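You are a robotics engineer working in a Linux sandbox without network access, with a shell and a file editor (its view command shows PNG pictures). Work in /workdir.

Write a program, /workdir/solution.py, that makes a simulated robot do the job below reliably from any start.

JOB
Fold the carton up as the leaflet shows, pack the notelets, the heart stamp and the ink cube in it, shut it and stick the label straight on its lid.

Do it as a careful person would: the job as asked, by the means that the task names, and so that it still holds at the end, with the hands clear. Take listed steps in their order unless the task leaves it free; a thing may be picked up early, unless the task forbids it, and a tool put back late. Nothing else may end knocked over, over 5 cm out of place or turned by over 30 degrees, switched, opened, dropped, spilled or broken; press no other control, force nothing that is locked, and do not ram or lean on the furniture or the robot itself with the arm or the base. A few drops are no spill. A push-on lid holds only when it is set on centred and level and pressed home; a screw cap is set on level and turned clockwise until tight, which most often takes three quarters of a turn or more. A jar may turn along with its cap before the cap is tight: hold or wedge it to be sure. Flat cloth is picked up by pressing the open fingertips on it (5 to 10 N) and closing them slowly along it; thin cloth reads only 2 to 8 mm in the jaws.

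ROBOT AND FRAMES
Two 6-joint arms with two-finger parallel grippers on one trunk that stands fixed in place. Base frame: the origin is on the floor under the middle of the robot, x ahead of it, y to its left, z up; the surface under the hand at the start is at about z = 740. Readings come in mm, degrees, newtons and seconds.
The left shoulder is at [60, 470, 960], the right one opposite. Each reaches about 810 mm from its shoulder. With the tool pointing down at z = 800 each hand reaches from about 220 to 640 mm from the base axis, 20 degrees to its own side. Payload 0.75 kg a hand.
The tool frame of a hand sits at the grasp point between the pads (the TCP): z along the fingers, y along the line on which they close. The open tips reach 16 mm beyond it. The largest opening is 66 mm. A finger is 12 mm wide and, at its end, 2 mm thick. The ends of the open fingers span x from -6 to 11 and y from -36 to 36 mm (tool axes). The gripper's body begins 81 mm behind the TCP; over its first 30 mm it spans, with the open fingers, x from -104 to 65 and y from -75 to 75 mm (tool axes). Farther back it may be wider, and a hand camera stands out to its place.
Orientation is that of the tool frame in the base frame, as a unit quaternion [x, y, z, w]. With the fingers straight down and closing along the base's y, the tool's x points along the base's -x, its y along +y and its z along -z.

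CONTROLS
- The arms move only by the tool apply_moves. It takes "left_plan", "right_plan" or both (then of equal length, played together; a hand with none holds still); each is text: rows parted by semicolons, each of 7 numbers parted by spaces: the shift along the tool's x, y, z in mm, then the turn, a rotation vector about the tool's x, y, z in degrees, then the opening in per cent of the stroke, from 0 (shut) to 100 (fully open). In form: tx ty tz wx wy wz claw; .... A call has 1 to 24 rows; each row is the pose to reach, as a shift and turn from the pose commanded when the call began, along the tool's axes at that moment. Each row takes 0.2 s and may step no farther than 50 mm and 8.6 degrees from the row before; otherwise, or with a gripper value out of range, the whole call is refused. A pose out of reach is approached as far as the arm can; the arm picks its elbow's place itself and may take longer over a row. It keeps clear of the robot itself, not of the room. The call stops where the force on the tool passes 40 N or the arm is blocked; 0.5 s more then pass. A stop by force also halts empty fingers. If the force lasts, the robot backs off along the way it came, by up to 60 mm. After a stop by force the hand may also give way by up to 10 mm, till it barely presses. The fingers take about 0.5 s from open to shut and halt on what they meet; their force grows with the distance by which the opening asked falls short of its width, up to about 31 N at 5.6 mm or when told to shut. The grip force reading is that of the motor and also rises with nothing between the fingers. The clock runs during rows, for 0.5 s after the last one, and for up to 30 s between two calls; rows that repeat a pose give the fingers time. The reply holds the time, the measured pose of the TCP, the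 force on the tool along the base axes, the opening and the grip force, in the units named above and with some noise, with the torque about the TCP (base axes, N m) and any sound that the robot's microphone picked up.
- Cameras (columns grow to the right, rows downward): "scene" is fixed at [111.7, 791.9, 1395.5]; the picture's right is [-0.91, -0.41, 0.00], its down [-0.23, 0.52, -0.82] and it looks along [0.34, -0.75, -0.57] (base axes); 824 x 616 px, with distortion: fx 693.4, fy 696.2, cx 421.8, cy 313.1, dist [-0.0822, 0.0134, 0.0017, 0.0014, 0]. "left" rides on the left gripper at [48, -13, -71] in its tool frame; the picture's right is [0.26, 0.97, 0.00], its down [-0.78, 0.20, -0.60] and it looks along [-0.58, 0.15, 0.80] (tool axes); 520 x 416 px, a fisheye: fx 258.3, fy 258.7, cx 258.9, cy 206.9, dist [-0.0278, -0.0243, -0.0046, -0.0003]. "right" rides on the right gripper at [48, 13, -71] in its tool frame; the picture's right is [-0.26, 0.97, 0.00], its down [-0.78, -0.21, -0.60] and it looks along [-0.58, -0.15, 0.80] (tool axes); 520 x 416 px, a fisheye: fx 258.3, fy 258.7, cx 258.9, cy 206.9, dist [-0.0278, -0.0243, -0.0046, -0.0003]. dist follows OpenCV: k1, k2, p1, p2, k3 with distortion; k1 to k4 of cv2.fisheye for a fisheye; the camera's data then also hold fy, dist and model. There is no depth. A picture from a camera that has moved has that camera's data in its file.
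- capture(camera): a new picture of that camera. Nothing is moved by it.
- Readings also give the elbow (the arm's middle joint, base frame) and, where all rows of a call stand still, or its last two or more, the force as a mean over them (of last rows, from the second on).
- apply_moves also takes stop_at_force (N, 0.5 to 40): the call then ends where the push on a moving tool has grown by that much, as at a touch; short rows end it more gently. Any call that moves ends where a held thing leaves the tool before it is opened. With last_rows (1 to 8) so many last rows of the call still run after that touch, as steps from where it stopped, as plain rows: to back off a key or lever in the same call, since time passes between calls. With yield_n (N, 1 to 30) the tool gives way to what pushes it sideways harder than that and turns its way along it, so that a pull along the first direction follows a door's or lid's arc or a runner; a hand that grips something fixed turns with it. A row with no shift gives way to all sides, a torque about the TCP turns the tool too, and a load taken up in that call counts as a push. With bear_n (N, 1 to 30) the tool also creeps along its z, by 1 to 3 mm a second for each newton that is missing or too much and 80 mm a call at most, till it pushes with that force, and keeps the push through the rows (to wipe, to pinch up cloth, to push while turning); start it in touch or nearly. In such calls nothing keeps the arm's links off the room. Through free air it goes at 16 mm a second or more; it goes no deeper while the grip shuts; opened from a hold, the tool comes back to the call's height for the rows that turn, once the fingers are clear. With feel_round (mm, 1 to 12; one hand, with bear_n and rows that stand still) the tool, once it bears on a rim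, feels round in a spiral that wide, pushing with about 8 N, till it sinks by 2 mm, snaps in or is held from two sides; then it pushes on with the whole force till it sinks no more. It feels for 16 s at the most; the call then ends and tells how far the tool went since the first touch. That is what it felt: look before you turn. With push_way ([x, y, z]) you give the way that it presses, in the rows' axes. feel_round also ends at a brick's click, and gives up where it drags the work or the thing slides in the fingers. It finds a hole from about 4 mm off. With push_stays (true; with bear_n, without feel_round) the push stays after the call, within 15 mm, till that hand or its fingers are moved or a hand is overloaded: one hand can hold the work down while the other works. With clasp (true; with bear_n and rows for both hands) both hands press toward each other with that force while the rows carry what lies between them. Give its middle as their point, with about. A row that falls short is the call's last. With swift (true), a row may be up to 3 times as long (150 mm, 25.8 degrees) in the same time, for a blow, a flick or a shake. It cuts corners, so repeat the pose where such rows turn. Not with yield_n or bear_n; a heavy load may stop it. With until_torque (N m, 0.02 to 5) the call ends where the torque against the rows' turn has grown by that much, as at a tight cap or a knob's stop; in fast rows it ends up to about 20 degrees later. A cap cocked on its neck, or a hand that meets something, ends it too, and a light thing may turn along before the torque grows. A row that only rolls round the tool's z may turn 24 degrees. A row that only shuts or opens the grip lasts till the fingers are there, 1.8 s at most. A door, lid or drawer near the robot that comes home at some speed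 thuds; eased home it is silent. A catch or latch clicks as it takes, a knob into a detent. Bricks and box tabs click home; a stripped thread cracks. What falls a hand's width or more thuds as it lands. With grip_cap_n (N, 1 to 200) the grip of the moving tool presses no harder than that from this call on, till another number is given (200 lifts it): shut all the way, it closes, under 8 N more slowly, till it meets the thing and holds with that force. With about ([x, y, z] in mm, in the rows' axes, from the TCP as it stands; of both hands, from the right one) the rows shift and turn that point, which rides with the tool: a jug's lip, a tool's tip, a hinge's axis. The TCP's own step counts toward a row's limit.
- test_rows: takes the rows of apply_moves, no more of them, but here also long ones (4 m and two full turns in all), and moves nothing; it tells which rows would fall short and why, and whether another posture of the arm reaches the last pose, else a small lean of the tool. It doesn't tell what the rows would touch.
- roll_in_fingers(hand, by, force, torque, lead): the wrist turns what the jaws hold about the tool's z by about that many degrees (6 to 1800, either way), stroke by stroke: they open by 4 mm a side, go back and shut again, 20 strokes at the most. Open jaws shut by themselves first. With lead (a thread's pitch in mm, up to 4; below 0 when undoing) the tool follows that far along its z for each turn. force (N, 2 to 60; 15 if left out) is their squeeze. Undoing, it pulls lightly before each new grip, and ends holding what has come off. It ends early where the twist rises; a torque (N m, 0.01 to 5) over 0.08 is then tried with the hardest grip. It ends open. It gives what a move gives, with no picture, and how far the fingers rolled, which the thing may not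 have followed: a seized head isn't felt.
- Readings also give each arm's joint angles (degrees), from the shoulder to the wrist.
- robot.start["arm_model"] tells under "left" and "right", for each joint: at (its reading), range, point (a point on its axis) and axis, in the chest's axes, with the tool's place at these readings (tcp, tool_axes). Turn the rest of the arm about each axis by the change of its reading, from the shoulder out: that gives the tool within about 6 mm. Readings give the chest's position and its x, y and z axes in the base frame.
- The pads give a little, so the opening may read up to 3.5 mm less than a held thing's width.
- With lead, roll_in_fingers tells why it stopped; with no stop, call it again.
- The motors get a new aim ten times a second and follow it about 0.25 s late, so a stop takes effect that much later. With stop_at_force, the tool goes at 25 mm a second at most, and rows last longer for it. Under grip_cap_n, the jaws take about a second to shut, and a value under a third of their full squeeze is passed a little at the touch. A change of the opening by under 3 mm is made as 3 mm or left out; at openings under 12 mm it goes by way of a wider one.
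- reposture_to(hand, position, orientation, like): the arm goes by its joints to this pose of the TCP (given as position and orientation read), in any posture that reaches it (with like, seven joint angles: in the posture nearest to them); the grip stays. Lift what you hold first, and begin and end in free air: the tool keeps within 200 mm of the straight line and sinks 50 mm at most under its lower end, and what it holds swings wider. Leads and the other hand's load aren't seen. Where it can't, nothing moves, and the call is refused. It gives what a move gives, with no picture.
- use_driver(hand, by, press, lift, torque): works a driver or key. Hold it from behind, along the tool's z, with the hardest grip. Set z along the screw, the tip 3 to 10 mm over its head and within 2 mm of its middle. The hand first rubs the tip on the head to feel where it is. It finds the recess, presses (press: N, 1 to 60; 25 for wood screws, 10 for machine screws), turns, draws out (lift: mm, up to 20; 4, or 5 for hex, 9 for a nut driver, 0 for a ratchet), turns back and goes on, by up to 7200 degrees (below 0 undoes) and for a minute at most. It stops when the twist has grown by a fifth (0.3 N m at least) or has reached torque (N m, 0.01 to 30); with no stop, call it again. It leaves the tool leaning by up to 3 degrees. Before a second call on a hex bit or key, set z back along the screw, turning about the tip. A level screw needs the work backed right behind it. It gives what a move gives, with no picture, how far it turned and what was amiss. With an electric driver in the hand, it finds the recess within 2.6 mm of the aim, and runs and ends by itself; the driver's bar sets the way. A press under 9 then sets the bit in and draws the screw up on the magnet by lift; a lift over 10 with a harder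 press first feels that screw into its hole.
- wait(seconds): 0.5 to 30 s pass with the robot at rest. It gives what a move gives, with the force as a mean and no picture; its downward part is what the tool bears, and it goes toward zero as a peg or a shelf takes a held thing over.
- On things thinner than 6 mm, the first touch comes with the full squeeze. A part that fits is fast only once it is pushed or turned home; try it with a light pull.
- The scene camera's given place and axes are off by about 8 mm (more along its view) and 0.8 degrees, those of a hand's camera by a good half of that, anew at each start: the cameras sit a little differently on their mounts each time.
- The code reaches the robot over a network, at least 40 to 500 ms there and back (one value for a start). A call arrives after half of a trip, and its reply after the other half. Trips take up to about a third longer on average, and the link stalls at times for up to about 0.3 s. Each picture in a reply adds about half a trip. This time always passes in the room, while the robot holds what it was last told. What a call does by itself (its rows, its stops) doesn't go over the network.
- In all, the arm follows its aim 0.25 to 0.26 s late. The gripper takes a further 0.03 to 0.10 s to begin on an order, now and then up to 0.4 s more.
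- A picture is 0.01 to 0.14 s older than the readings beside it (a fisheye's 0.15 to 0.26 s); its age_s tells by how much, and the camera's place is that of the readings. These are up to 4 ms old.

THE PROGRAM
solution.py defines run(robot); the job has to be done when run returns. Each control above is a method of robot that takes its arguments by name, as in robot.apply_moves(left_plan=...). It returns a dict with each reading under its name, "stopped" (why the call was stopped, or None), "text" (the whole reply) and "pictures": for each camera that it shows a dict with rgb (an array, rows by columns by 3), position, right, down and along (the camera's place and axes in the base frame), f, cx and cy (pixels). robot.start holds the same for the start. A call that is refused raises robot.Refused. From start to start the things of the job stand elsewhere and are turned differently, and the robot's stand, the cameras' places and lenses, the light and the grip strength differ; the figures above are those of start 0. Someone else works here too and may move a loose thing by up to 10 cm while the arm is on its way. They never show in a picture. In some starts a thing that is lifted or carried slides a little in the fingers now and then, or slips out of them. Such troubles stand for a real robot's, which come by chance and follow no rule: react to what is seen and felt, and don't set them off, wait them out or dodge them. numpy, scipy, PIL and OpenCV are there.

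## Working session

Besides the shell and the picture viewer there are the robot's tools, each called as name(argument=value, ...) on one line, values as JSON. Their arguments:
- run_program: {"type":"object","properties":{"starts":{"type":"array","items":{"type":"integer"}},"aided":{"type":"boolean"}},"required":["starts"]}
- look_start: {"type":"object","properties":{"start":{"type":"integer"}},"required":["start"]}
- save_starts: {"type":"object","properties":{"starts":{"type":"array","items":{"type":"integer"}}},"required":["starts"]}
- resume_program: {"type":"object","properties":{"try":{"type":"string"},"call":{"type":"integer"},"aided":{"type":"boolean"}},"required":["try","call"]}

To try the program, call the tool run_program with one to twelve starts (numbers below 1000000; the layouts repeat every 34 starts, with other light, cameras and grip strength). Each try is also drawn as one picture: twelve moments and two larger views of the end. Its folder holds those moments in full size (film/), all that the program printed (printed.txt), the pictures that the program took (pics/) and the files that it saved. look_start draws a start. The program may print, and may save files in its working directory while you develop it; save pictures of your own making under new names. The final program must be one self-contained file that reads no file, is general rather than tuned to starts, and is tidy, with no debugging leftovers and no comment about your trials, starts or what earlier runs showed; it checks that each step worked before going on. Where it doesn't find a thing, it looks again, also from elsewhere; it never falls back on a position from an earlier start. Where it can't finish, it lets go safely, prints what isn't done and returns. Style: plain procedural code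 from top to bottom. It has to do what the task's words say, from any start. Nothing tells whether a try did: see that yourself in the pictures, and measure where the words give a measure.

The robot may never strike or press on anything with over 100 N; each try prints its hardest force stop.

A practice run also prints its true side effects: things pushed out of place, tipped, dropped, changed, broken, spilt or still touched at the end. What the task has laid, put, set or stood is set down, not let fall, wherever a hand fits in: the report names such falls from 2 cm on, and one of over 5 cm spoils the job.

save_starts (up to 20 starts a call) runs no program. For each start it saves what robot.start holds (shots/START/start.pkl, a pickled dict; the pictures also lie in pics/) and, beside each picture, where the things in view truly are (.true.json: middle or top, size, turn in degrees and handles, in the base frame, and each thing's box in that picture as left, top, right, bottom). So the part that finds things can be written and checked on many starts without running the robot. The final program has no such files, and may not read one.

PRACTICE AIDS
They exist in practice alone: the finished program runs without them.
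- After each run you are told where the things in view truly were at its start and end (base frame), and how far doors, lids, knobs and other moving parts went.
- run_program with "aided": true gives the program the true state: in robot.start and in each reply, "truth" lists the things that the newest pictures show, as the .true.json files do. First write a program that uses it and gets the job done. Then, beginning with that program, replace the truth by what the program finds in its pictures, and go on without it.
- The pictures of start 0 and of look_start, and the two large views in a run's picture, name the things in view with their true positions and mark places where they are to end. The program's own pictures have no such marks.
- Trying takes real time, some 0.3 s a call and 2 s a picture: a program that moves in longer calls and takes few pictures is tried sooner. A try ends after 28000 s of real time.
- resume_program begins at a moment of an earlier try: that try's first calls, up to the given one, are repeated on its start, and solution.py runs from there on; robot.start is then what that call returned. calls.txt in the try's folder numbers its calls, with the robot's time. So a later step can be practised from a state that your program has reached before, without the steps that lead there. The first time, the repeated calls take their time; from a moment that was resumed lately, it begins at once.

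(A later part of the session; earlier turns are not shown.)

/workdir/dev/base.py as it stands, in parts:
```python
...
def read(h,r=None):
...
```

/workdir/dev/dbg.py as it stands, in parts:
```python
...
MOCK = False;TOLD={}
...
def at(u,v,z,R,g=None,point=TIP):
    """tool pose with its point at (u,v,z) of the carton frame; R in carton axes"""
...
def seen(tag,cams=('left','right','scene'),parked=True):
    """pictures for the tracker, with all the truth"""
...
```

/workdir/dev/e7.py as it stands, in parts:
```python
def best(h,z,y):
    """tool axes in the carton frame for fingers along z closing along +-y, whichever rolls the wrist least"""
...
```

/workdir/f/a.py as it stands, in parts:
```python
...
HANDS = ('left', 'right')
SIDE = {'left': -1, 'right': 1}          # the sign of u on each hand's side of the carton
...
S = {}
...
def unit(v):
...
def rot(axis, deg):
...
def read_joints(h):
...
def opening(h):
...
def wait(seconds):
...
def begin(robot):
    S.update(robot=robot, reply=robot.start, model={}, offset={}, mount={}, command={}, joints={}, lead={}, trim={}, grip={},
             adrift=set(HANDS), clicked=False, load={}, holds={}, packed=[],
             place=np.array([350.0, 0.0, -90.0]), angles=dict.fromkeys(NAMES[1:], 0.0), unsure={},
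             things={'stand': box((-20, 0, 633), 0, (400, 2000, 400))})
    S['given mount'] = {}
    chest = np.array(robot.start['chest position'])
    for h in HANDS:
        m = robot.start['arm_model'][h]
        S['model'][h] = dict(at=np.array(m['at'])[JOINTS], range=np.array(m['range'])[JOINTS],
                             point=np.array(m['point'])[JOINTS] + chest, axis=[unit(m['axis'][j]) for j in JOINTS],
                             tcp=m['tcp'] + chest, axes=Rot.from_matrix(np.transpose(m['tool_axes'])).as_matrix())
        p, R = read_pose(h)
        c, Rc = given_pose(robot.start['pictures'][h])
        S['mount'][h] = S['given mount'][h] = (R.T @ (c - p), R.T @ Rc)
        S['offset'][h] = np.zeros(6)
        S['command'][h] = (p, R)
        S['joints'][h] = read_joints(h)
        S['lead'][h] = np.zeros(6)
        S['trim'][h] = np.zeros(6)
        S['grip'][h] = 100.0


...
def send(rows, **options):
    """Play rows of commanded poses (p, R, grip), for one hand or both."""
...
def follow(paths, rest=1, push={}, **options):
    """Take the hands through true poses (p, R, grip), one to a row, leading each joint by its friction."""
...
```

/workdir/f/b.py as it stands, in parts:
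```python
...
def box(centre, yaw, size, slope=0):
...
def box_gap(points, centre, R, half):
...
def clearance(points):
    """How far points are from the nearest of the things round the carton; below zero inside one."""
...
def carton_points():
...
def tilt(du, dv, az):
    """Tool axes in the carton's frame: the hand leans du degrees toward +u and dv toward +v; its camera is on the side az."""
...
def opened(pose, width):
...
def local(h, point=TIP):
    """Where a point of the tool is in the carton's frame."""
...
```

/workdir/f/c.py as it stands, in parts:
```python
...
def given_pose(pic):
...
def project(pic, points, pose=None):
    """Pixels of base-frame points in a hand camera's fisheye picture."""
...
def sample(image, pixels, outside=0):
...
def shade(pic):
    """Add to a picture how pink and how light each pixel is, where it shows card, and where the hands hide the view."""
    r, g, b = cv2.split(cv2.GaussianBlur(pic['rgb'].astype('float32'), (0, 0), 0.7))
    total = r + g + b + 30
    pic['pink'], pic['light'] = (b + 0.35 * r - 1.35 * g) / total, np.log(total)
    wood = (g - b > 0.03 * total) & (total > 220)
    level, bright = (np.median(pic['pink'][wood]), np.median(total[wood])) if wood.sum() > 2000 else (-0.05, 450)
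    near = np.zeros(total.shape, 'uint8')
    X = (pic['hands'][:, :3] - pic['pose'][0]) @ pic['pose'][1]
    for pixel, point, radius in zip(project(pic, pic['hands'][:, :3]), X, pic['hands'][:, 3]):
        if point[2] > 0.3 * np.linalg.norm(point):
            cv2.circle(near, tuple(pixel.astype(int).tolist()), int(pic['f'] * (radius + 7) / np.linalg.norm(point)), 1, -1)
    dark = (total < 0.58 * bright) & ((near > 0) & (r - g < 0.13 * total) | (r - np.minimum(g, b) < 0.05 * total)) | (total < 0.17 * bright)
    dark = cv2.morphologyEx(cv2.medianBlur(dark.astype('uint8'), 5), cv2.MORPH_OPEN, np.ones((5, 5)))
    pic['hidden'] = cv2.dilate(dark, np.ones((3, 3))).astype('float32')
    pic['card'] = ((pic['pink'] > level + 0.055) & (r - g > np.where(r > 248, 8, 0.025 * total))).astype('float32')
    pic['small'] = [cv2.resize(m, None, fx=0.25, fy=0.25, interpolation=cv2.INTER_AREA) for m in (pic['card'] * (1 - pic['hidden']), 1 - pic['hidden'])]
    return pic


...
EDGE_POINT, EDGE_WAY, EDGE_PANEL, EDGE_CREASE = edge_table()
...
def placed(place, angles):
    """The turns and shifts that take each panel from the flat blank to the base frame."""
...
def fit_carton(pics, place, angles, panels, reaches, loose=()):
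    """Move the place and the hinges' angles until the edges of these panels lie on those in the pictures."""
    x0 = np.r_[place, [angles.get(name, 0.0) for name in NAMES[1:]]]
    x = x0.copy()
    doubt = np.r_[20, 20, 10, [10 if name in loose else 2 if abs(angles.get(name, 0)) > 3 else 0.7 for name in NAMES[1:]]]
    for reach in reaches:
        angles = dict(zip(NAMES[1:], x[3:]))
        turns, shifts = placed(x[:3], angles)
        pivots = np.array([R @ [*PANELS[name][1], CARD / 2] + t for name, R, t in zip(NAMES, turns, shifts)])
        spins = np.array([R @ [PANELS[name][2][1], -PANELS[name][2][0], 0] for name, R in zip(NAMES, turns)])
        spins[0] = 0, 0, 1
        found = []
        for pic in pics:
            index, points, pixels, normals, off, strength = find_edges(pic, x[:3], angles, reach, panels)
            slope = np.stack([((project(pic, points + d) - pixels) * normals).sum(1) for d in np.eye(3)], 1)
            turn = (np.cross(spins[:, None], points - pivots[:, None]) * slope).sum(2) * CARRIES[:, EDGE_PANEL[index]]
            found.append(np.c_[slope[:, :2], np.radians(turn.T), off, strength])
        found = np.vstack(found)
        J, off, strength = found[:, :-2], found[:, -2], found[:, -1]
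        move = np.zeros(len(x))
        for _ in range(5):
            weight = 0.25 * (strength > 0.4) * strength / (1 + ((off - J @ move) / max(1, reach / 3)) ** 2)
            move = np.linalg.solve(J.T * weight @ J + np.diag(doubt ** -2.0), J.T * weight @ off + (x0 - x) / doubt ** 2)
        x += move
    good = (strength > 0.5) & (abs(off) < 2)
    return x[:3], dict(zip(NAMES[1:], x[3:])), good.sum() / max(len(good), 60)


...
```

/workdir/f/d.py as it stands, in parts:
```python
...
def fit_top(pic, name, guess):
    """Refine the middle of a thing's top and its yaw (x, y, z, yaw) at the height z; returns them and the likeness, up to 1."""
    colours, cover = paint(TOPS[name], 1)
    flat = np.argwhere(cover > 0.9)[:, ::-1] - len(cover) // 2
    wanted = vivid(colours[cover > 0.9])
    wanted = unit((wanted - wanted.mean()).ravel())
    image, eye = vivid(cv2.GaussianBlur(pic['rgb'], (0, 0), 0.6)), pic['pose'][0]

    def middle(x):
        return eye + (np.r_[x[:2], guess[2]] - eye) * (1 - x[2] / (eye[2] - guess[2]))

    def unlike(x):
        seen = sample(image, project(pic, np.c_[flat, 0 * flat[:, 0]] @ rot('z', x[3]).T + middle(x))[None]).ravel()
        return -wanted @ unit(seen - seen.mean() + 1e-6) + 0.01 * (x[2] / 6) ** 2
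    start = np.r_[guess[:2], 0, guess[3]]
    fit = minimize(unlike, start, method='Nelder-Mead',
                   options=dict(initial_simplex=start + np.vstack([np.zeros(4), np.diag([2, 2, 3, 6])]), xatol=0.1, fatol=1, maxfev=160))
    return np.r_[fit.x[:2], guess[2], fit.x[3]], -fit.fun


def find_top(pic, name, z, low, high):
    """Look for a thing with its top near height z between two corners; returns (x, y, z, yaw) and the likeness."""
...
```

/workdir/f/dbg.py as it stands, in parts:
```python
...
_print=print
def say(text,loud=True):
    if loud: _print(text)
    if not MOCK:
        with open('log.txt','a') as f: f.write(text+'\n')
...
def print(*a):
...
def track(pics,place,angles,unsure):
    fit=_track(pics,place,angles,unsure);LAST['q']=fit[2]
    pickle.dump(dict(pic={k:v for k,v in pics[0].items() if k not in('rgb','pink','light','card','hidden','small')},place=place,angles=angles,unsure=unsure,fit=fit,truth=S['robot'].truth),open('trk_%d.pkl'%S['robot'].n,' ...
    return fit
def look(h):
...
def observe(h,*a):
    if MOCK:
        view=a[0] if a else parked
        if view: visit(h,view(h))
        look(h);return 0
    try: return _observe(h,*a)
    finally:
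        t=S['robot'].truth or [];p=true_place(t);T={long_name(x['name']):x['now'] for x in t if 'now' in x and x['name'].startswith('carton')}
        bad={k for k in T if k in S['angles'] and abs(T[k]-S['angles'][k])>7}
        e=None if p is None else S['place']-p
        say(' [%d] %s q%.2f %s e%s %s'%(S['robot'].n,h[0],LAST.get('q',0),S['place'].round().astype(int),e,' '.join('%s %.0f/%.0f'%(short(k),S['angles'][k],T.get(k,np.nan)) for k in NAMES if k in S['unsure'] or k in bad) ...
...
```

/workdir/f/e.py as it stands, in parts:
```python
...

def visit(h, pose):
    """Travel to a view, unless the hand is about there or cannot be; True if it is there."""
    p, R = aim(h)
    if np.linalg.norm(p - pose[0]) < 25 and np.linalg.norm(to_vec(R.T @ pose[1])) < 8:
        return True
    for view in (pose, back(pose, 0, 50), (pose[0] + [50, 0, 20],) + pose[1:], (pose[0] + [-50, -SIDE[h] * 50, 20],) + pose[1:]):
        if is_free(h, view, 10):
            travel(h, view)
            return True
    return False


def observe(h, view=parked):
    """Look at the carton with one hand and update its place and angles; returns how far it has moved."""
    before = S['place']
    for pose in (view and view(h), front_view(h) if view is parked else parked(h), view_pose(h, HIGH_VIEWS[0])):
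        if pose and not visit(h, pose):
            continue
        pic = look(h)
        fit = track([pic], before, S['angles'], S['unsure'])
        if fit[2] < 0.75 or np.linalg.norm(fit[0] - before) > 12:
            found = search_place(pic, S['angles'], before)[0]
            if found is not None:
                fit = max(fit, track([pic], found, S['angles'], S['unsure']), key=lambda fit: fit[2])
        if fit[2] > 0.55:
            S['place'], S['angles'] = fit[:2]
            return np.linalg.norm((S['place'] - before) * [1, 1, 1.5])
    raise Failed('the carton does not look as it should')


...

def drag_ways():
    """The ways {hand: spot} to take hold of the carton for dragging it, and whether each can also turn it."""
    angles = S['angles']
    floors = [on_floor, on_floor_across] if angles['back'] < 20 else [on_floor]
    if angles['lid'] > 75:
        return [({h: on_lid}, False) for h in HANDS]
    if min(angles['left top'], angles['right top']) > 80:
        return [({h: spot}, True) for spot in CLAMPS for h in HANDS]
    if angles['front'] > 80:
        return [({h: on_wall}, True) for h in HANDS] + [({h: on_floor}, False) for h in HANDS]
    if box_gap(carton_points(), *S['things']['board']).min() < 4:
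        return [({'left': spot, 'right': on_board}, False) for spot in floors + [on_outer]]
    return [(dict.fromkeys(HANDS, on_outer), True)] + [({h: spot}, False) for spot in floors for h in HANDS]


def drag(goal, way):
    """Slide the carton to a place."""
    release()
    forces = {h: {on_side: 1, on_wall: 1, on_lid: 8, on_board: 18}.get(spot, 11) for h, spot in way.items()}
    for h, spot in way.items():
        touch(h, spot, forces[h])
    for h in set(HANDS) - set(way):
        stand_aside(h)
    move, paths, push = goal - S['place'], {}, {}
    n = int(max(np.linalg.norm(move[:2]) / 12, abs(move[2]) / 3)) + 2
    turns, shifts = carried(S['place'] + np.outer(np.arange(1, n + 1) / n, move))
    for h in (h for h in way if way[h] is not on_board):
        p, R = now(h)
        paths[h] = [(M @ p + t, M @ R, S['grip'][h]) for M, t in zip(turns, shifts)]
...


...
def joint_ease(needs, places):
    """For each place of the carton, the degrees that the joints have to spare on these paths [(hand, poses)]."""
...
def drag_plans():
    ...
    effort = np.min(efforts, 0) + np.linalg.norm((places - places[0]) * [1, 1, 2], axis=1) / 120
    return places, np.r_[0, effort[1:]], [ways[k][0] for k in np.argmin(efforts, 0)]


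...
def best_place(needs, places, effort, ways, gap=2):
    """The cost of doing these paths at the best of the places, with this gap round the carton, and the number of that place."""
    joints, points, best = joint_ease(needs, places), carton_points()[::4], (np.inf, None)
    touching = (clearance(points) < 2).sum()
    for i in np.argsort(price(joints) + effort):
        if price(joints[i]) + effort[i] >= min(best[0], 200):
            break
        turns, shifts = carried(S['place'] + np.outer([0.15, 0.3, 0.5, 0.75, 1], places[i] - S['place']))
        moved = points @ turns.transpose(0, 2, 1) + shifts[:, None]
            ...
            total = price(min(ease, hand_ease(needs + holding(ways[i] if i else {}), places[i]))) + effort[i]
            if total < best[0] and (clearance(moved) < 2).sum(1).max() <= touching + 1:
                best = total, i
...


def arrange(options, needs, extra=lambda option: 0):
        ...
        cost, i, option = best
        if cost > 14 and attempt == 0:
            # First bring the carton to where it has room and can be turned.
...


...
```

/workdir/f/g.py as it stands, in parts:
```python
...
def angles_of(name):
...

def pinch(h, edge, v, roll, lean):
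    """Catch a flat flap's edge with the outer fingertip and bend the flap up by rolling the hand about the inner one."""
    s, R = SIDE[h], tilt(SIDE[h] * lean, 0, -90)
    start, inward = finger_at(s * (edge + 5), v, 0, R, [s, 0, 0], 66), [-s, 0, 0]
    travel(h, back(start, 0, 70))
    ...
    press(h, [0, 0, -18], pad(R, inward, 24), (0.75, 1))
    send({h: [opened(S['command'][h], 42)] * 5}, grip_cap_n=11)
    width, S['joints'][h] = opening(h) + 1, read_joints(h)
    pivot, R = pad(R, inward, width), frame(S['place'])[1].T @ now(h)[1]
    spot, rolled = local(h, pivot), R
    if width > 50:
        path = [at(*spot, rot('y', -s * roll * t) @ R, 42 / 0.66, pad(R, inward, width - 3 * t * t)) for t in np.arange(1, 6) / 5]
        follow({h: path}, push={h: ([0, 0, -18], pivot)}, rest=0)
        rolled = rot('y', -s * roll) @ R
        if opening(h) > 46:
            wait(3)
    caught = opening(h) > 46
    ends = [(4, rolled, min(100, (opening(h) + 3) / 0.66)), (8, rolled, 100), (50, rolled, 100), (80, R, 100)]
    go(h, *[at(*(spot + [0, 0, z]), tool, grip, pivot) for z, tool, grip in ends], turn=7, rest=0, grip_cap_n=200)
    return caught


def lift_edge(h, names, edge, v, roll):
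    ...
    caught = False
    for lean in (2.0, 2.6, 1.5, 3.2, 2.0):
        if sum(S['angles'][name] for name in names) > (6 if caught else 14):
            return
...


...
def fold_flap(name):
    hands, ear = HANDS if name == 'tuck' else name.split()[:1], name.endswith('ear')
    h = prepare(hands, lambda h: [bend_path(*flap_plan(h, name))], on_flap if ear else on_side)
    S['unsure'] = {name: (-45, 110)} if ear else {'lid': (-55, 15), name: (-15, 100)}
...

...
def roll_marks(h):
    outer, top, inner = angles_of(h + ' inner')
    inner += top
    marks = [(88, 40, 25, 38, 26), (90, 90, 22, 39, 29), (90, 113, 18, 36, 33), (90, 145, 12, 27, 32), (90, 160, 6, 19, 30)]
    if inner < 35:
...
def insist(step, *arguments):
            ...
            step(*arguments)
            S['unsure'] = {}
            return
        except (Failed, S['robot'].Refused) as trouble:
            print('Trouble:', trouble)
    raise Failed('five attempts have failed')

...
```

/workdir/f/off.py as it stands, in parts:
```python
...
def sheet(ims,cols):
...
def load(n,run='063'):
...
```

```bash
cd /workdir/f; mkdir -p old/v076; cp a.py b.py c.py d.py e.py g.py dbg.py old/v076/
python3 - <<'E'
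import re
def sub(f,a,b,n=1):
    s=open(f).read();assert s.count(a)>=1,(f,a);open(f,'w').write(s.replace(a,b) if n==0 else s.replace(a,b,n))
sub('c.py',"""    pic['card'] = ((pic""","""    pic['fingers'] = pic['hidden'] * near
    pic['card'] = ((pic""")
sub('d.py',"""    wanted = unit((wanted - wanted.mean()).ravel())
""","")
sub('d.py',"""        seen = sample(image, project(pic, np.c_[flat, 0 * flat[:, 0]] @ rot('z', x[3]).T + middle(x))[None]).ravel()
        return -wanted @ unit(seen - seen.mean() + 1e-6) + 0.01 * (x[2] / 6) ** 2
""","""        pixels = project(pic, np.c_[flat, 0 * flat[:, 0]] @ rot('z', x[3]).T + middle(x))[None]
        clear = 1.001 - sample(pic['fingers'], pixels).T
        a, b = [unit((clear * (v - (clear * v).mean() / clear.mean())).ravel() + 1e-6) for v in (wanted, sample(image, pixels)[0])]
        return -a @ b * min(1, 0.3 + clear.mean()) + 0.01 * (x[2] / 6) ** 2
""")
sub('dbg.py',"'hidden','small')","'hidden','small','fingers')",0)
E
cat > t19.py <<'E'
exec(open("t8.py").read().rsplit("if __name__",1)[0])
from PIL import Image
import json
def loadtop(f):
    d=pickle.load(open(f,'rb'));pic=d['pic'];run=f.rsplit('/',1)[0];best=None
    for g in sorted(glob.glob(run+'/pics/*_%s.json'%pic['hand'])):
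        e=np.linalg.norm(np.array(json.load(open(g))['position'])-pic['position'])+abs(int(g.split('/')[-1].split('_')[0])-pic['n']*1.07)*1e-3
        if best is None or e<best[0]: best=(e,g)
    pic['rgb']=np.array(Image.open(best[1][:-4]+'png').convert('RGB'));d['file']=best[1]
    pose=pic['pose'];pic['pose']=given_pose(pic) if np.linalg.norm(pose[0]-pic['position'])>60 else pose
    shade(pic);pic['pose']=pose;return d
if __name__=='__main__':
  for run in sys.argv[1:]:
    for f in sorted(glob.glob(f'/workdir/runs/{run}/top_*.pkl'),key=lambda f:int(f.split('_')[-2])):
        if int(f.split('_')[-2])<50: continue
        d=loadtop(f);r=find_top(d['pic'],*d['args'])
        print(run,f.split('/')[-1],d['args'][0],'z %.0f'%d['args'][1],'%.2f -> %.2f'%(d['r'][1],r[1]),r[0]-d['r'][0],d['file'].split('/')[-1])
E
python3 t19.py 076_start79 076_start81 076_start94 074_start65 075_start65
```

```text
076_start79 top_524_not.pkl notelets z 764 0.97 -> 0.97 [0. 0. 0. 0.] 577_right.json
076_start79 top_528_not.pkl notelets z 764 0.95 -> 0.95 [0. 0. 0. 0.] 581_right.json
076_start79 top_542_not.pkl notelets z 816 0.75 -> 0.38 [ 1.2  1.3  0.  -0.1] 595_right.json
076_start79 top_547_not.pkl notelets z 760 0.89 -> 0.89 [-0. -0.  0.  0.] 601_right.json
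076_start79 top_552_ink.pkl ink cube z 765 0.90 -> 0.90 [0. 0. 0. 0.] 606_right.json
076_start79 top_556_ink.pkl ink cube z 765 0.88 -> 0.88 [0. 0. 0. 0.] 610_right.json
076_start79 top_569_ink.pkl ink cube z 818 0.80 -> 0.73 [-0.1  0.1  0.  -0.7] 623_right.json
076_start79 top_574_ink.pkl ink cube z 760 0.78 -> 0.78 [0. 0. 0. 0.] 628_right.json
076_start79 top_578_hea.pkl heart stamp z 768 0.96 -> 0.96 [0. 0. 0. 0.] 633_right.json
076_start79 top_581_hea.pkl heart stamp z 768 0.96 -> 0.96 [0. 0. 0. 0.] 636_right.json
076_start79 top_592_hea.pkl heart stamp z 825 0.75 -> 0.71 [-40.3 -20.6   0.   94.2] 647_right.json
076_start79 top_597_hea.pkl heart stamp z 764 0.92 -> 0.93 [ 0.  -0.1  0.   0.4] 652_right.json
076_start79 top_644_lab.pkl label z 816 0.93 -> 0.93 [0. 0. 0. 0.] 701_left.json
076_start79 top_660_lab.pkl label z 816 0.63 -> 0.92 [-0.3  0.2  0.   0.1] 717_left.json
076_start79 top_669_lab.pkl label z 816 0.92 -> 0.92 [0. 0. 0. 0.] 726_left.json
076_start79 top_672_lab.pkl label z 816 0.93 -> 0.93 [0. 0. 0. 0.] 729_left.json
076_start79 top_675_lab.pkl label z 816 0.55 -> 0.92 [-0.2  0.1  0.   0.2] 732_left.json
076_start79 top_684_lab.pkl label z 816 0.92 -> 0.92 [0. 0. 0. 0.] 742_left.json
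076_start79 top_687_lab.pkl label z 816 0.93 -> 0.93 [0. 0. 0. 0.] 745_left.json
076_start79 top_690_lab.pkl label z 816 0.55 -> 0.91 [-0.3  0.2  0.   0.1] 748_left.json
076_start81 top_576_not.pkl notelets z 764 0.94 -> 0.94 [0. 0. 0. 0.] 631_right.json
076_start81 top_579_not.pkl notelets z 764 0.95 -> 0.95 [-0. -0.  0. -0.] 634_right.json
076_start81 top_592_not.pkl notelets z 821 0.74 -> 0.29 [ 0.7  1.   0.  -1.2] 647_right.json
076_start81 top_597_not.pkl notelets z 760 0.89 -> 0.89 [0. 0. 0. 0.] 652_right.json
076_start81 top_601_hea.pkl heart stamp z 768 0.95 -> 0.95 [0. 0. 0. 0.] 657_right.json
076_start81 top_604_hea.pkl heart stamp z 768 0.95 -> 0.95 [0. 0. 0. 0.] 660_right.json
076_start81 top_615_hea.pkl heart stamp z 823 0.93 -> 0.94 [ 0.3  0.6  0.  -0.6] 671_right.json
076_start81 top_620_hea.pkl heart stamp z 764 0.94 -> 0.94 [0. 0. 0. 0.] 676_right.json
076_start81 top_624_ink.pkl ink cube z 765 0.88 -> 0.88 [0. 0. 0. 0.] 680_right.json
076_start81 top_627_ink.pkl ink cube z 765 0.86 -> 0.86 [0. 0. 0. 0.] 683_right.json
076_start81 top_640_ink.pkl ink cube z 822 0.59 -> 0.43 [-0.2  0.2  0.  -0.2] 697_right.json
076_start81 top_645_ink.pkl ink cube z 760 0.83 -> 0.83 [0. 0. 0. 0.] 702_right.json
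076_start81 top_690_lab.pkl label z 816 0.88 -> 0.88 [0. 0. 0. 0.] 748_left.json
076_start81 top_706_lab.pkl label z 816 0.65 -> 0.89 [-0.4  0.2  0.   0. ] 765_left.json
076_start81 top_715_lab.pkl label z 816 0.87 -> 0.87 [0. 0. 0. 0.] 774_left.json
076_start81 top_718_lab.pkl label z 816 0.88 -> 0.88 [0. 0. 0. 0.] 777_left.json
076_start81 top_721_lab.pkl label z 816 0.61 -> 0.90 [-0.4  0.2  0.   0.1] 780_left.json
076_start81 top_730_lab.pkl label z 816 0.87 -> 0.87 [0. 0. 0. 0.] 789_left.json
076_start81 top_733_lab.pkl label z 816 0.88 -> 0.88 [0. 0. 0. 0.] 792_left.json
076_start81 top_736_lab.pkl label z 816 0.66 -> 0.89 [-0.5  0.2  0.   0. ] 795_left.json
076_start94 top_561_not.pkl notelets z 764 0.96 -> 0.96 [0. 0. 0. 0.] 615_right.json
076_start94 top_565_not.pkl notelets z 764 0.94 -> 0.94 [0. 0. 0. 0.] 619_right.json
076_start94 top_578_not.pkl notelets z 818 0.83 -> 0.37 [-0.  -0.5  0.   1.6] 633_right.json
076_start94 top_583_not.pkl notelets z 760 0.92 -> 0.92 [-0.  0.  0.  0.] 638_right.json
076_start94 top_588_ink.pkl ink cube z 765 0.90 -> 0.90 [0. 0. 0. 0.] 643_right.json
076_start94 top_592_ink.pkl ink cube z 765 0.89 -> 0.89 [0. 0. 0. 0.] 647_right.json
076_start94 top_605_ink.pkl ink cube z 812 0.75 -> 0.65 [-0.6  0.1  0.  -0.7] 661_right.json
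076_start94 top_610_ink.pkl ink cube z 760 0.90 -> 0.90 [0. 0. 0. 0.] 666_right.json
076_start94 top_614_hea.pkl heart stamp z 768 0.93 -> 0.93 [0. 0. 0. 0.] 670_right.json
076_start94 top_617_hea.pkl heart stamp z 768 0.93 -> 0.93 [0. 0. 0. 0.] 673_right.json
076_start94 top_631_hea.pkl heart stamp z 823 0.87 -> 0.81 [ 1.   0.8  0.  -1.1] 687_right.json
076_start94 top_636_hea.pkl heart stamp z 764 0.92 -> 0.92 [ 0.   0.   0.  -0.3] 692_right.json
076_start94 top_668_lab.pkl label z 816 0.94 -> 0.94 [0. 0. 0. 0.] 725_left.json
076_start94 top_684_lab.pkl label z 816 0.72 -> 0.93 [-0.2 -0.   0.  -0. ] 742_left.json
076_start94 top_693_lab.pkl label z 816 0.88 -> 0.88 [-0.  0.  0.  0.] 751_left.json
076_start94 top_696_lab.pkl label z 816 0.93 -> 0.93 [0. 0. 0. 0.] 754_left.json
076_start94 top_699_lab.pkl label z 816 0.71 -> 0.94 [-0.2 -0.   0.   0.1] 757_left.json
076_start94 top_708_lab.pkl label z 816 0.89 -> 0.89 [0. 0. 0. 0.] 766_left.json
076_start94 top_711_lab.pkl label z 816 0.94 -> 0.94 [0. 0. 0. 0.] 769_left.json
076_start94 top_714_lab.pkl label z 816 0.69 -> 0.94 [-0.2 -0.1  0.   0.2] 772_left.json
074_start65 top_791_lab.pkl label z 816 0.89 -> 0.89 [0. 0. 0. 0.] 851_left.json
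074_start65 top_794_lab.pkl label z 816 0.82 -> 0.93 [-0.  -0.1  0.   0.4] 854_left.json
074_start65 top_804_lab.pkl label z 0 0.34 -> 0.34 [-0.3  0.1  0.  -0.5] 864_right.json
074_start65 top_806_lab.pkl label z 816 0.39 -> 0.39 [0. 0. 0. 0.] 866_left.json
074_start65 top_808_lab.pkl label z 816 0.44 -> 0.44 [0. 0. 0. 0.] 868_right.json
074_start65 top_852_lab.pkl label z 790 0.77 -> 0.77 [-0.  -0.   0.  -0.2] 913_left.json
075_start65 top_779_lab.pkl label z 816 0.89 -> 0.89 [0. 0. 0. 0.] 839_left.json
075_start65 top_782_lab.pkl label z 816 0.82 -> 0.92 [-0.  -0.1  0.   0.3] 842_left.json
075_start65 top_792_pee.pkl peeled label z 0 0.70 -> 0.84 [-0.  -0.2  0.   0. ] 852_right.json
```

```bash
cd /workdir/f; cat > t20.py <<'E'
exec(open("t19.py").read().rsplit("if __name__",1)[0])
ims=[]
for f in ['076_start79/top_542_not','076_start79/top_592_hea','076_start81/top_640_ink']:
    d=loadtop('/workdir/runs/'+f+'.pkl');p=d['pic'];im=p['rgb'][...,::-1].copy();ims.append(im.copy())
for f in ['076_start79/top_542_not','076_start79/top_592_hea','076_start81/top_640_ink']:
    d=loadtop('/workdir/runs/'+f+'.pkl');p=d['pic'];im=p['rgb'][...,::-1].copy();im[p['fingers']>0]=(255,0,0);ims.append(im)
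sheet(ims,3)
E
python3 t20.py
```

```text
(no output)
```

View /tmp/m.png

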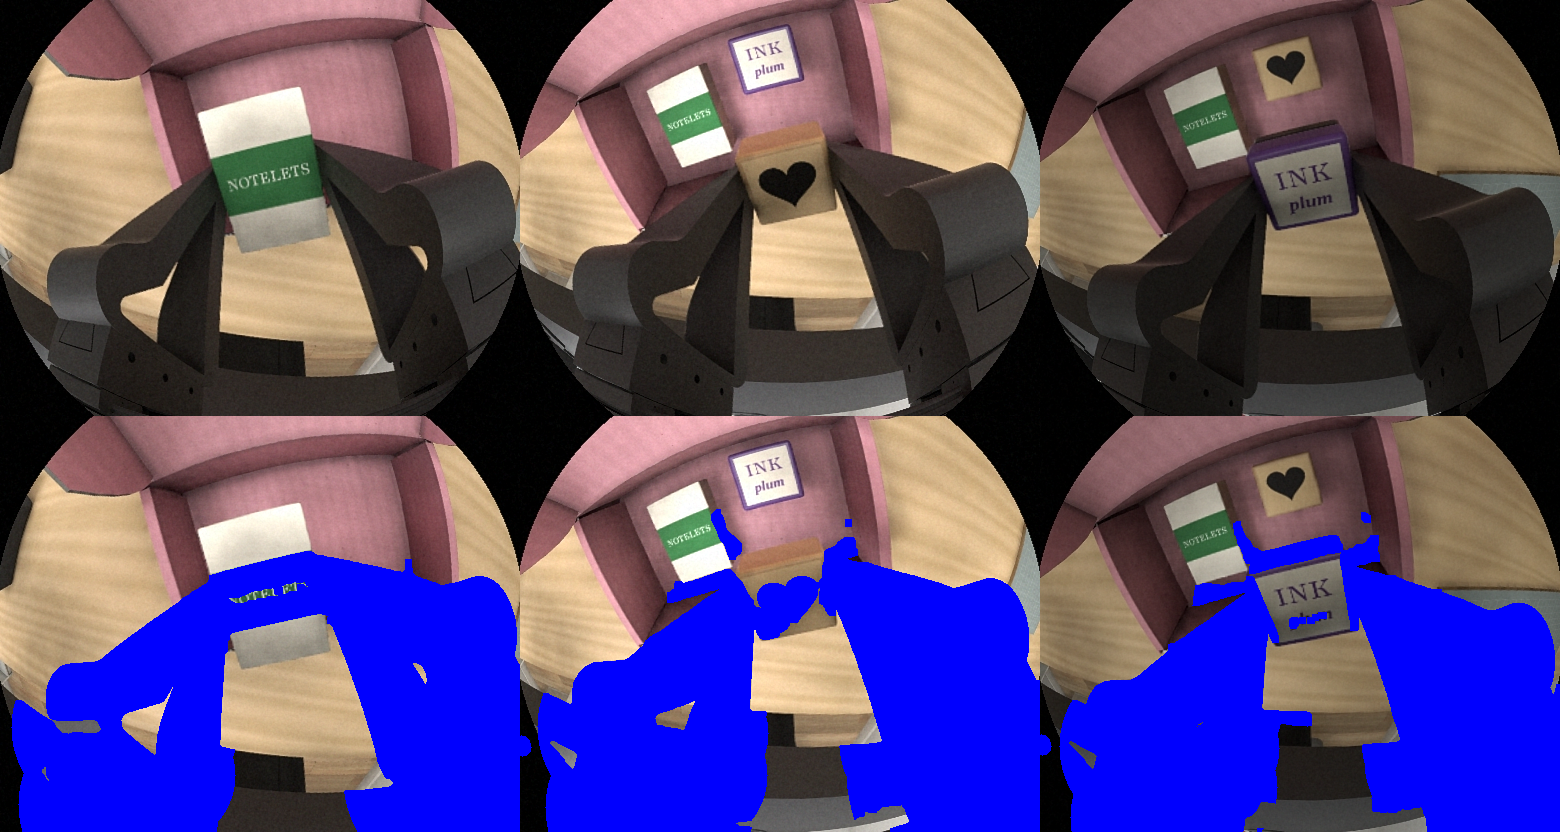

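```bash
cd /workdir/f; cat > sub.py <<'E'
def sub(f,a,b,n=1):
    s=open('/workdir/f/'+f).read();assert s.count(a)>=1,(f,a)
    if n==1: assert s.count(a)==1,('many',f,a)
    open('/workdir/f/'+f,'w').write(s.replace(a,b))
E
python3 - <<'E'
from sub import sub
sub('d.py',"clear = 1.001 - sample(pic['fingers'], pixels).T","clear = 1.001 - sample(pic['fingers'], pixels).T * ('label' in name)")
# pinch
sub('g.py','''def pinch(h, edge, v, roll, lean):
    """Catch a flat flap's edge with the outer fingertip and bend the flap up by rolling the hand about the inner one."""
    s, R = SIDE[h], tilt(SIDE[h] * lean, 0, -90)
''','''def pinch(h, edge, v, roll):
    """Catch a flat flap's edge with the outer fingertip and bend the flap up by rolling the hand about the inner one."""
    s, R = SIDE[h], tilt(SIDE[h] * S['lean'][h], 0, -90)
''')
sub('g.py','''    send({h: [opened(S['command'][h], 42)] * 5}, grip_cap_n=11)
    width, S['joints'][h] = opening(h) + 1, read_joints(h)
''','''    before = local(h)[0]
    send({h: [opened(S['command'][h], 42)] * 5}, grip_cap_n=11)
    width, S['joints'][h], slide = opening(h) + 1, read_joints(h), s * (local(h)[0] - before)
    # The lean shares the push between the fingers: the one that bears too little slides over the card.
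    if slide > 1.5 or width < 50:
        S['lean'][h] = np.clip(S['lean'][h] + (0.7 if slide < -4 else -0.5), -1, 4)
''')
sub('g.py','''    spot, rolled = local(h, pivot), R
    if width > 50:
''','''    spot, rolled, caught = local(h, pivot), R, False
    if width > 50:
''')
sub('g.py','''        rolled = rot('y', -s * roll) @ R
        if opening(h) > 46:
            wait(3)
    caught = opening(h) > 46
    ends = [(4, rolled, min(100, (opening(h) + 3) / 0.66)), (8, rolled, 100), (50, rolled, 100), (80, R, 100)]
''','''        rolled, caught = rot('y', -s * roll) @ R, opening(h) > 46
        if caught:
            wait(3)
        follow({h: path[-1:]}, push={h: ([0, 0, -5], pivot)})
    ends = [(4, rolled, min(100, (opening(h) + 3) / 0.66)), (8, rolled, 100), (50, rolled, 100), (80, R, 100)]
''')
sub('g.py','''    for lean in (2.0, 2.6, 1.5, 3.2, 2.0):
''','''    for _ in range(5):
''')
sub('g.py',"pinch(h, edge, v, roll, lean)\n","pinch(h, edge, v, roll)\n")
sub('a.py',"clicked=False, load={}, holds={}, packed=[],","clicked=False, load={}, holds={}, packed=[], lean=dict.fromkeys(HANDS, 1.6), shunned=[],")
sub('a.py',"box((-20, 0, 633), 0, (400, 2000, 400))","box((-10, 0, 645), 0, (400, 2000, 400))")
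E
grep -n "observe(" e.py g.py
```

```text
e.py:95:def observe(h, view=parked):
e.py:172:    if not S['holds'] and observe(OTHER[h]) > 15:
e.py:234:    observe(next(iter(way)))
e.py:333:        if observe(OTHER[h]) < 8:
g.py:98:        observe(h, None)
g.py:127:        observe(h)
g.py:152:        observe(h)
g.py:183:        observe(h)
g.py:225:        observe(h)
g.py:254:        observe(h, front_view)
g.py:313:        observe(h, front_view)
g.py:516:        observe(h)
g.py:532:        observe(h)
g.py:656:    observe(OTHER[h])
g.py:662:    observe(h, front_view)
g.py:695:                    observe('right' if 'left' in S['load'] else 'left')
```

```bash
cd /workdir/f; python3 - <<'E'
from sub import sub
sub('e.py','''def visit(h, pose):''','''def along_wing(h):
    return at(SIDE[h] * 80, -40, 130, tilt(SIDE[h] * 8, 0, -90), 100)


def visit(h, pose):''')
sub('e.py','''def observe(h, view=parked):
    """Look at the carton with one hand and update its place and angles; returns how far it has moved."""
    before = S['place']
''','''def observe(h, view=parked, also=None):
    """Look at the carton with one hand, from one view or two, and update its place and angles; returns how far it has moved."""
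    before, more = S['place'], [look(h)] if also and visit(h, also(h)) else []
''')
sub('e.py',"fit = track([pic], before,","fit = track([pic] + more, before,")
sub('e.py',"track([pic], found,","track([pic] + more, found,")
sub('e.py',"""            return np.linalg.norm((S['place'] - before) * [1, 1, 1.5])
""","""            return np.linalg.norm((S['place'] - before) * [1, 1, 1.5])
        more = []
""")
sub('g.py','''    hands, ear = HANDS if name == 'tuck' else name.split()[:1], name.endswith('ear')
''','''    hands, ear, wing = HANDS if name == 'tuck' else name.split()[:1], name.endswith('ear'), name.endswith('wing')
''')
sub('g.py','''        observe(h)
        if S['angles'][name] > (48''','''        observe(h, parked, along_wing if wing else None)
        if S['angles'][name] > (48''')
sub('g.py','''        outer, top, inner = angles_of(h + ' inner')
        if outer > 80 and top + inner > 150:
''','''        if min(angles_of(h + ' top')) > 80:
''')
sub('e.py','''def drag_ways():''','''def pinned():
    """Whether the parts board lies on a flap of the flat blank."""
    return S['angles']['front'] < 80 and box_gap(carton_points(), *S['things']['board']).min() < 4


def drag_ways():''')
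sub('e.py','''    if box_gap(carton_points(), *S['things']['board']).min() < 4:
''','''    if pinned():
''')
sub('e.py',"""    forces = {h: {on_side: 1, on_wall: 1, on_lid: 8, on_board: 18}.get(spot, 11) for h, spot in way.items()}
""","""    forces = {h: {on_side: 1, on_wall: 1, on_lid: 8, on_board: 10}.get(spot, 20 if pinned() else 12) for h, spot in way.items()}
""")
sub('e.py',"""    return places, np.r_[0, effort[1:]], [ways""","""    effort[0] = 0
    for place in S['shunned']:
        effort += 8 * (np.linalg.norm((places - place) * [1, 1, 2], axis=1) < 35)
    return places, effort, [ways""")
sub('e.py',"""    joints, points, best = joint_ease(needs, places), carton_points()[::4], (np.inf, None)
    touching = (clearance(points) < 2).sum()
""","""    joints, best = joint_ease(needs, places), (np.inf, None)
    turns, shifts = placed(S['place'], S['angles'])
    points = (np.einsum('nij,nj->ni', turns[EDGE_PANEL], EDGE_POINT) + shifts[EDGE_PANEL])[::2]
    touching = (clearance(points) < 3).sum()
""")
sub('e.py',"np.outer([0.15, 0.3, 0.5, 0.75, 1], places[i]","np.outer(np.arange(1, 11) / 10, places[i]")
sub('e.py',"(clearance(moved) < 2).sum(1).max() <= touching + 1:","(clearance(moved) < 3).sum(1).max() <= 1.2 * touching:")
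sub('e.py',"if cost > 14 and attempt == 0:","if cost > 14 and (attempt == 0 or pinned()):")
sub('g.py',"""            S['unsure'] = {}
            return
        except (Failed, S['robot'].Refused) as trouble:
            print('Trouble:', trouble)
""","""            S.update(unsure={}, shunned=[])
            return
        except (Failed, S['robot'].Refused) as trouble:
            print('Trouble:', trouble)
            if attempt:
                S['shunned'].append(S['place'])
""")
sub('dbg.py',"if view: visit(h,view(h))","if len(a)>1 and a[1] and not visit(h,a[1](h)): print('Trouble: no second view')\n        if view: visit(h,view(h))")
E
./b "HIGH=140;TROUBLES[1]=3;QUIET=True"; time ./allmock
```

```text
0 drags 7  1173 calls 683 #16 T0/13/0
1 drags 6  1175 calls 674 
2 drags 9  1229 calls 713 
3 drags 10  1284 calls 739 
4 drags 9  1234 calls 718 #18 T0/21/4
5 drags 13  1341 calls 772 
6 drags 6  1163 calls 670 #18 T0/21/4
7 drags 7  1173 calls 679 #20 T-13/44/17
8 drags 11  1275 calls 742 
9 drags 10  1265 calls 733 #18 T0/22/4
10 drags 10  1305 calls 733 
11 drags 7  1191 calls 686 
12 drags 9  1248 calls 714 #18 T-0/21/4
13 drags 9  1212 calls 708 
14 drags 10  1269 calls 724 
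15 drags 13  1382 calls 803 #1:20 #18 T0/21/4
16 drags 9  1231 calls 712 
17 drags 10  1290 calls 748 #1:6
18 drags 8  1232 calls 716 #18 T0/22/4
19 drags 15  1403 calls 819 #1:7 #18 T0/21/4
20 drags 15  1424 calls 834 
21 drags 6  1157 calls 657 
22 drags 11  1338 calls 758 #1:6 #6:6
23 drags 7  1193 calls 685 
24 drags 6  1177 calls 671 
25 drags 6  1164 calls 669 
26 drags 5  1150 calls 646 #17 T0/19/-3 #18 T0/21/-3
27 drags 9  1251 calls 715 
28 drags 7  1169 calls 676 #18 T0/21/4
29 drags 6  1176 calls 664 
30 drags 9  1218 calls 709 
31 drags 12  1333 calls 775 
32 drags 7  1183 calls 683 
33 drags 10  1291 calls 748 #1:6
real	6m54.693s
user	13m28.309s
sys	0m10.619s
```

```bash
cd /workdir/f; python3 - <<'E'
from sub import sub
sub('dbg.py',"""    if loud: _print(text)
""","""    if loud and (MOCK or text.startswith(('Trouble','end','Not done','The '))): _print(text[:110])
    if loud and not MOCK:
        with open('loud.txt','a') as f: f.write(text+'\\n')
""")
E
./b "HIGH=140;TROUBLES[1]=3;QUIET=True"
```

```text
(no output)
```

run_program(starts=[105,106,107,109,110,111,116,117,120,121,122,124], aided=true)

```text
start 105: the program ran to its end; ended at 1452 s after 765 calls; force stops 0; side effects: none; picture: runs/077_start105/film.png
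truly, at the start (base frame, mm): carton middle [303.0, -58.0, 741.0], turned -113.0 degrees; notelets middle [409.0, -346.0, 755.0], turned -75.0 degrees; carton inside top [307.0, -59.0, 742.0], turned -113.0 degrees; heart stamp middle [499.0, -338.0, 757.0], turned -86.0 degrees; ink cube middle [575.0, -308.0, 755.0], turned -73.0 degrees; label middle [349.0, 261.0, 815.0], turned -70.0 degrees; carton left wall top middle [353.0, 60.0, 741.0], turned to -0.0 degrees (shut 90.0, open 0.0); carton left outer wall middle [343.0, 35.0, 741.0], turned to -0.0 degrees (shut 90.0, open 0.0); carton left inner wall middle [364.0, 85.0, 741.0], turned to -0.0 degrees (shut 90.0, open 0.0); carton left back ear middle [403.0, 1.0, 741.0], turned to 0.0 degrees (shut 90.0, open 0.0); carton left front ear middle [276.0, 55.0, 741.0], turned to -0.0 degrees (shut 90.0, open 0.0); carton back wall middle [368.0, -85.0, 741.0], turned to -0.0 degrees (shut 90.0, open 0.0); carton front wall middle [238.0, -30.0, 741.0], turned to 0.0 degrees (shut 90.0, open 0.0); carton left lid wing middle [467.0, -34.0, 741.0], turned to 0.0 degrees (shut 90.0, open 0.0); gift box parts board middle [493.0, -329.0, 743.0], turned -79.0 degrees; carton lid middle [433.0, -113.0, 741.0], turned to -0.0 degrees (shut 90.0, open 0.0)
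truly, at the end (base frame, mm): carton inside top [387.0, 44.0, 742.0], turned -97.0 degrees; label middle [383.0, 25.0, 790.0], turned -97.0 degrees; label feeder middle [394.0, 277.0, 777.0], turned -70.0 degrees; carton left wall top middle [393.0, 118.0, 791.0], turned to 89.8 degrees (shut 90.0, open 0.0); carton left outer wall middle [393.0, 120.0, 766.0], turned to 89.4 degrees (shut 90.0, open 0.0); carton left lid wing middle [392.0, 112.0, 771.0], turned to 88.8 degrees (shut 90.0, open 0.0); gift box parts board middle [493.0, -329.0, 743.0], turned -79.0 degrees; carton left inner wall middle [392.0, 115.0, 767.0], turned to 89.3 degrees (shut 90.0, open 0.0); carton lid middle [384.0, 45.0, 789.0], turned to 91.4 degrees (shut 90.0, open 0.0); carton front wall middle [337.0, 51.0, 766.0], turned to 89.3 degrees (shut 90.0, open 0.0); carton tuck flap middle [339.0, 50.0, 765.0], turned to 88.0 degrees (shut 90.0, open 0.0); carton right wall top middle [374.0, -28.0, 791.0], turned to 88.1 degrees (shut 90.0, open 0.0); carton back wall middle [429.0, 39.0, 766.0], turned to 91.2 degrees (shut 90.0, open 0.0); carton right outer wall middle [374.0, -31.0, 766.0], turned to 89.4 degrees (shut 90.0, open 0.0); carton right lid wing middle [375.0, -23.0, 771.0], turned to 88.8 degrees (shut 90.0, open 0.0); carton right inner wall middle [375.0, -26.0, 767.0], turned to 91.0 degrees (shut 90.0, open 0.0)
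truly, parts that move: carton left wall top turns from 90 (shut) to 0 (open) degrees: -0 at the start, -2.9 to 94.1 on the way, 89.8 at the end; carton left outer wall turns from 90 (shut) to 0 (open) degrees: -0 at the start, -12.6 to 90.5 on the way, 89.4 at the end; carton left inner wall turns from 90 (shut) to 0 (open) degrees: -0 at the start, -0 to 106.9 on the way, 89.3 at the end; carton left back ear turns from 90 (shut) to 0 (open) degrees: 0 at the start, -47.2 to 148.4 on the way, 89.4 at the end; carton left front ear turns from 90 (shut) to 0 (open) degrees: -0 at the start, -40.3 to 139.4 on the way, 89.4 at the end; carton back wall turns from 90 (shut) to 0 (open) degrees: -0 at the start, -0 to 109.6 on the way, 91.2 at the end; carton front wall turns from 90 (shut) to 0 (open) degrees: 0 at the start, -0.2 to 156.8 on the way, 89.3 at the end; carton left lid wing turns from 90 (shut) to 0 (open) degrees: 0 at the start, -0.7 to 145.8 on the way, 88.8 at the end
end call 765 t 1452

start 106: the program ran to its end; ended at 1371 s after 759 calls; force stops 0; side effects: none; picture: runs/077_start106/film.png
truly, at the start (base frame, mm): carton middle [390.0, 46.0, 741.0], turned -122.0 degrees; notelets middle [422.0, -428.0, 755.0], turned -66.0 degrees; carton inside top [394.0, 44.0, 742.0], turned -122.0 degrees; heart stamp middle [510.0, -407.0, 757.0], turned -77.0 degrees; ink cube middle [581.0, -366.0, 755.0], turned -64.0 degrees; label middle [399.0, 310.0, 815.0], turned -108.0 degrees; carton front wall middle [331.0, 84.0, 741.0], turned to 0.0 degrees (shut 90.0, open 0.0); carton right front ear middle [282.0, 5.0, 741.0], turned to -0.0 degrees (shut 90.0, open 0.0); carton right outer wall middle [336.0, -39.0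, 741.0], turned to -0.0 degrees (shut 90.0, open 0.0); carton back wall middle [450.0, 8.0, 741.0], turned to -0.0 degrees (shut 90.0, open 0.0); carton left front ear middle [382.0, 162.0, 741.0], turned to -0.0 degrees (shut 90.0, open 0.0); carton right wall top middle [322.0, -62.0, 741.0], turned to -0.0 degrees (shut 90.0, open 0.0); carton left outer wall middle [445.0, 131.0, 741.0], turned to -0.0 degrees (shut 90.0, open 0.0); carton right back ear middle [399.0, -69.0, 741.0], turned to 0.0 degrees (shut 90.0, open 0.0); carton right inner wall middle [307.0, -85.0, 741.0], turned to -0.0 degrees (shut 90.0, open 0.0); gift box parts board middle [502.0, -399.0, 743.0], turned -70.0 degrees
truly, at the end (base frame, mm): carton inside top [346.0, 127.0, 742.0], turned -69.0 degrees; label middle [352.0, 107.0, 790.0], turned -69.0 degrees; carton left wall top middle [316.0, 195.0, 791.0], turned to 89.9 degrees (shut 90.0, open 0.0); label feeder middle [445.0, 295.0, 777.0], turned -108.0 degrees; carton left lid wing middle [318.0, 189.0, 771.0], turned to 88.8 degrees (shut 90.0, open 0.0); carton left outer wall middle [315.0, 197.0, 766.0], turned to 89.4 degrees (shut 90.0, open 0.0); carton lid middle [342.0, 126.0, 789.0], turned to 91.4 degrees (shut 90.0, open 0.0); carton back wall middle [385.0, 142.0, 766.0], turned to 91.2 degrees (shut 90.0, open 0.0); carton tuck flap middle [301.0, 110.0, 765.0], turned to 88.0 degrees (shut 90.0, open 0.0); carton front wall middle [299.0, 109.0, 766.0], turned to 89.3 degrees (shut 90.0, open 0.0); gift box parts board middle [502.0, -399.0, 743.0], turned -70.0 degrees; carton right wall top middle [368.0, 57.0, 791.0], turned to 87.6 degrees (shut 90.0, open 0.0); carton right lid wing middle [366.0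, 62.0, 771.0], turned to 88.8 degrees (shut 90.0, open 0.0); carton right inner wall middle [367.0, 60.0, 767.0], turned to 91.6 degrees (shut 90.0, open 0.0); carton right outer wall middle [369.0, 55.0, 766.0], turned to 89.5 degrees (shut 90.0, open 0.0)
truly, parts that move: carton front wall turns from 90 (shut) to 0 (open) degrees: 0 at the start, -1.5 to 156.6 on the way, 89.3 at the end; carton right front ear turns from 90 (shut) to 0 (open) degrees: -0 at the start, -40 to 141.4 on the way, 89.4 at the end; carton right outer wall turns from 90 (shut) to 0 (open) degrees: -0 at the start, -11.9 to 90.5 on the way, 89.5 at the end; carton back wall turns from 90 (shut) to 0 (open) degrees: -0 at the start, -0.1 to 98.3 on the way, 91.2 at the end; carton left front ear turns from 90 (shut) to 0 (open) degrees: -0 at the start, -39.4 to 140.2 on the way, 89.4 at the end; carton right wall top turns from 90 (shut) to 0 (open) degrees: -0 at the start, -2.8 to 103.3 on the way, 87.6 at the end; carton left outer wall turns from 90 (shut) to 0 (open) degrees: -0 at the start, -13 to 90.5 on the way, 89.4 at the end; carton right back ear turns from 90 (shut) to 0 (open) degrees: 0 at the start, -76.6 to 147.2 on the way, 89.4 at the end
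end call 759 t 1371

start 107: the program ran to its end; ended at 1714 s after 923 calls; force stops 0; side effects: none; picture: runs/077_start107/film.png
truly, at the start (base frame, mm): carton middle [313.0, -90.0, 741.0], turned -58.0 degrees; notelets middle [290.0, -366.0, 755.0], turned -97.0 degrees; carton inside top [317.0, -88.0, 742.0], turned -58.0 degrees; heart stamp middle [376.0, -393.0, 757.0], turned -108.0 degrees; ink cube middle [458.0, -393.0, 755.0], turned -95.0 degrees; label middle [315.0, 208.0, 815.0], turned -99.0 degrees; carton left outer wall middle [260.0, -4.0, 741.0], turned to -0.0 degrees (shut 90.0, open 0.0); carton left wall top middle [246.0, 19.0, 741.0], turned to -0.0 degrees (shut 90.0, open 0.0); carton left back ear middle [323.0, 25.0, 741.0], turned to 0.0 degrees (shut 90.0, open 0.0); carton left front ear middle [206.0, -47.0, 741.0], turned to -0.0 degrees (shut 90.0, open 0.0); carton left inner wall middle [232.0, 42.0, 741.0], turned to -0.0 degrees (shut 90.0, open 0.0); carton back wall middle [374.0, -53.0, 741.0], turned to -0.0 degrees (shut 90.0, open 0.0); carton front wall middle [253.0, -127.0, 741.0], turned to 0.0 degrees (shut 90.0, open 0.0); carton left lid wing middle [389.0, 58.0, 741.0], turned to 0.0 degrees (shut 90.0, open 0.0); carton lid middle [433.0, -16.0, 741.0], turned to -0.0 degrees (shut 90.0, open 0.0); carton right outer wall middle [367.0, -176.0, 741.0], turned to -0.0 degrees (shut 90.0, open 0.0)
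truly, at the end (base frame, mm): carton inside top [379.0, 25.0, 742.0], turned -73.0 degrees; label middle [383.0, 5.0, 790.0], turned -73.0 degrees; label feeder middle [362.0, 200.0, 777.0], turned -99.0 degrees; gift box parts board middle [373.0, -382.0, 743.0], turned -101.0 degrees; carton left wall top middle [353.0, 95.0, 791.0], turned to 88.0 degrees (shut 90.0, open 0.0); carton left outer wall middle [353.0, 97.0, 766.0], turned to 89.5 degrees (shut 90.0, open 0.0); carton left lid wing middle [355.0, 89.0, 771.0], turned to 88.8 degrees (shut 90.0, open 0.0); carton left inner wall middle [354.0, 92.0, 767.0], turned to 91.1 degrees (shut 90.0, open 0.0); carton right wall top middle [397.0, -46.0, 791.0], turned to 87.2 degrees (shut 90.0, open 0.0); carton right outer wall middle [397.0, -49.0, 766.0], turned to 89.5 degrees (shut 90.0, open 0.0); carton right lid wing middle [395.0, -41.0, 771.0], turned to 88.8 degrees (shut 90.0, open 0.0); carton lid middle [375.0, 24.0, 789.0], turned to 91.4 degrees (shut 90.0, open 0.0); carton right inner wall middle [396.0, -44.0, 767.0], turned to 91.9 degrees (shut 90.0, open 0.0); carton back wall middle [418.0, 38.0, 766.0], turned to 91.2 degrees (shut 90.0, open 0.0); carton tuck flap middle [333.0, 11.0, 765.0], turned to 88.1 degrees (shut 90.0, open 0.0); carton front wall middle [331.0, 10.0, 766.0], turned to 89.3 degrees (shut 90.0, open 0.0)
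truly, parts that move: carton left outer wall turns from 90 (shut) to 0 (open) degrees: -0 at the start, -14.8 to 90.5 on the way, 89.5 at the end; carton left wall top turns from 90 (shut) to 0 (open) degrees: -0 at the start, -0.9 to 102.3 on the way, 88 at the end; carton left back ear turns from 90 (shut) to 0 (open) degrees: 0 at the start, -76.6 to 147.7 on the way, 89.4 at the end; carton left front ear turns from 90 (shut) to 0 (open) degrees: -0 at the start, -45.8 to 151.2 on the way, 89.4 at the end; carton left inner wall turns from 90 (shut) to 0 (open) degrees: -0 at the start, -0 to 107.5 on the way, 91.1 at the end; carton back wall turns from 90 (shut) to 0 (open) degrees: -0 at the start, -0.5 to 103.6 on the way, 91.2 at the end; carton front wall turns from 90 (shut) to 0 (open) degrees: 0 at the start, -1.2 to 158.2 on the way, 89.3 at the end; carton left lid wing turns from 90 (shut) to 0 (open) degrees: 0 at the start, 0 to 145 on the way, 88.8 at the end
Trouble: the label is not seen on the lid
end call 923 t 1714

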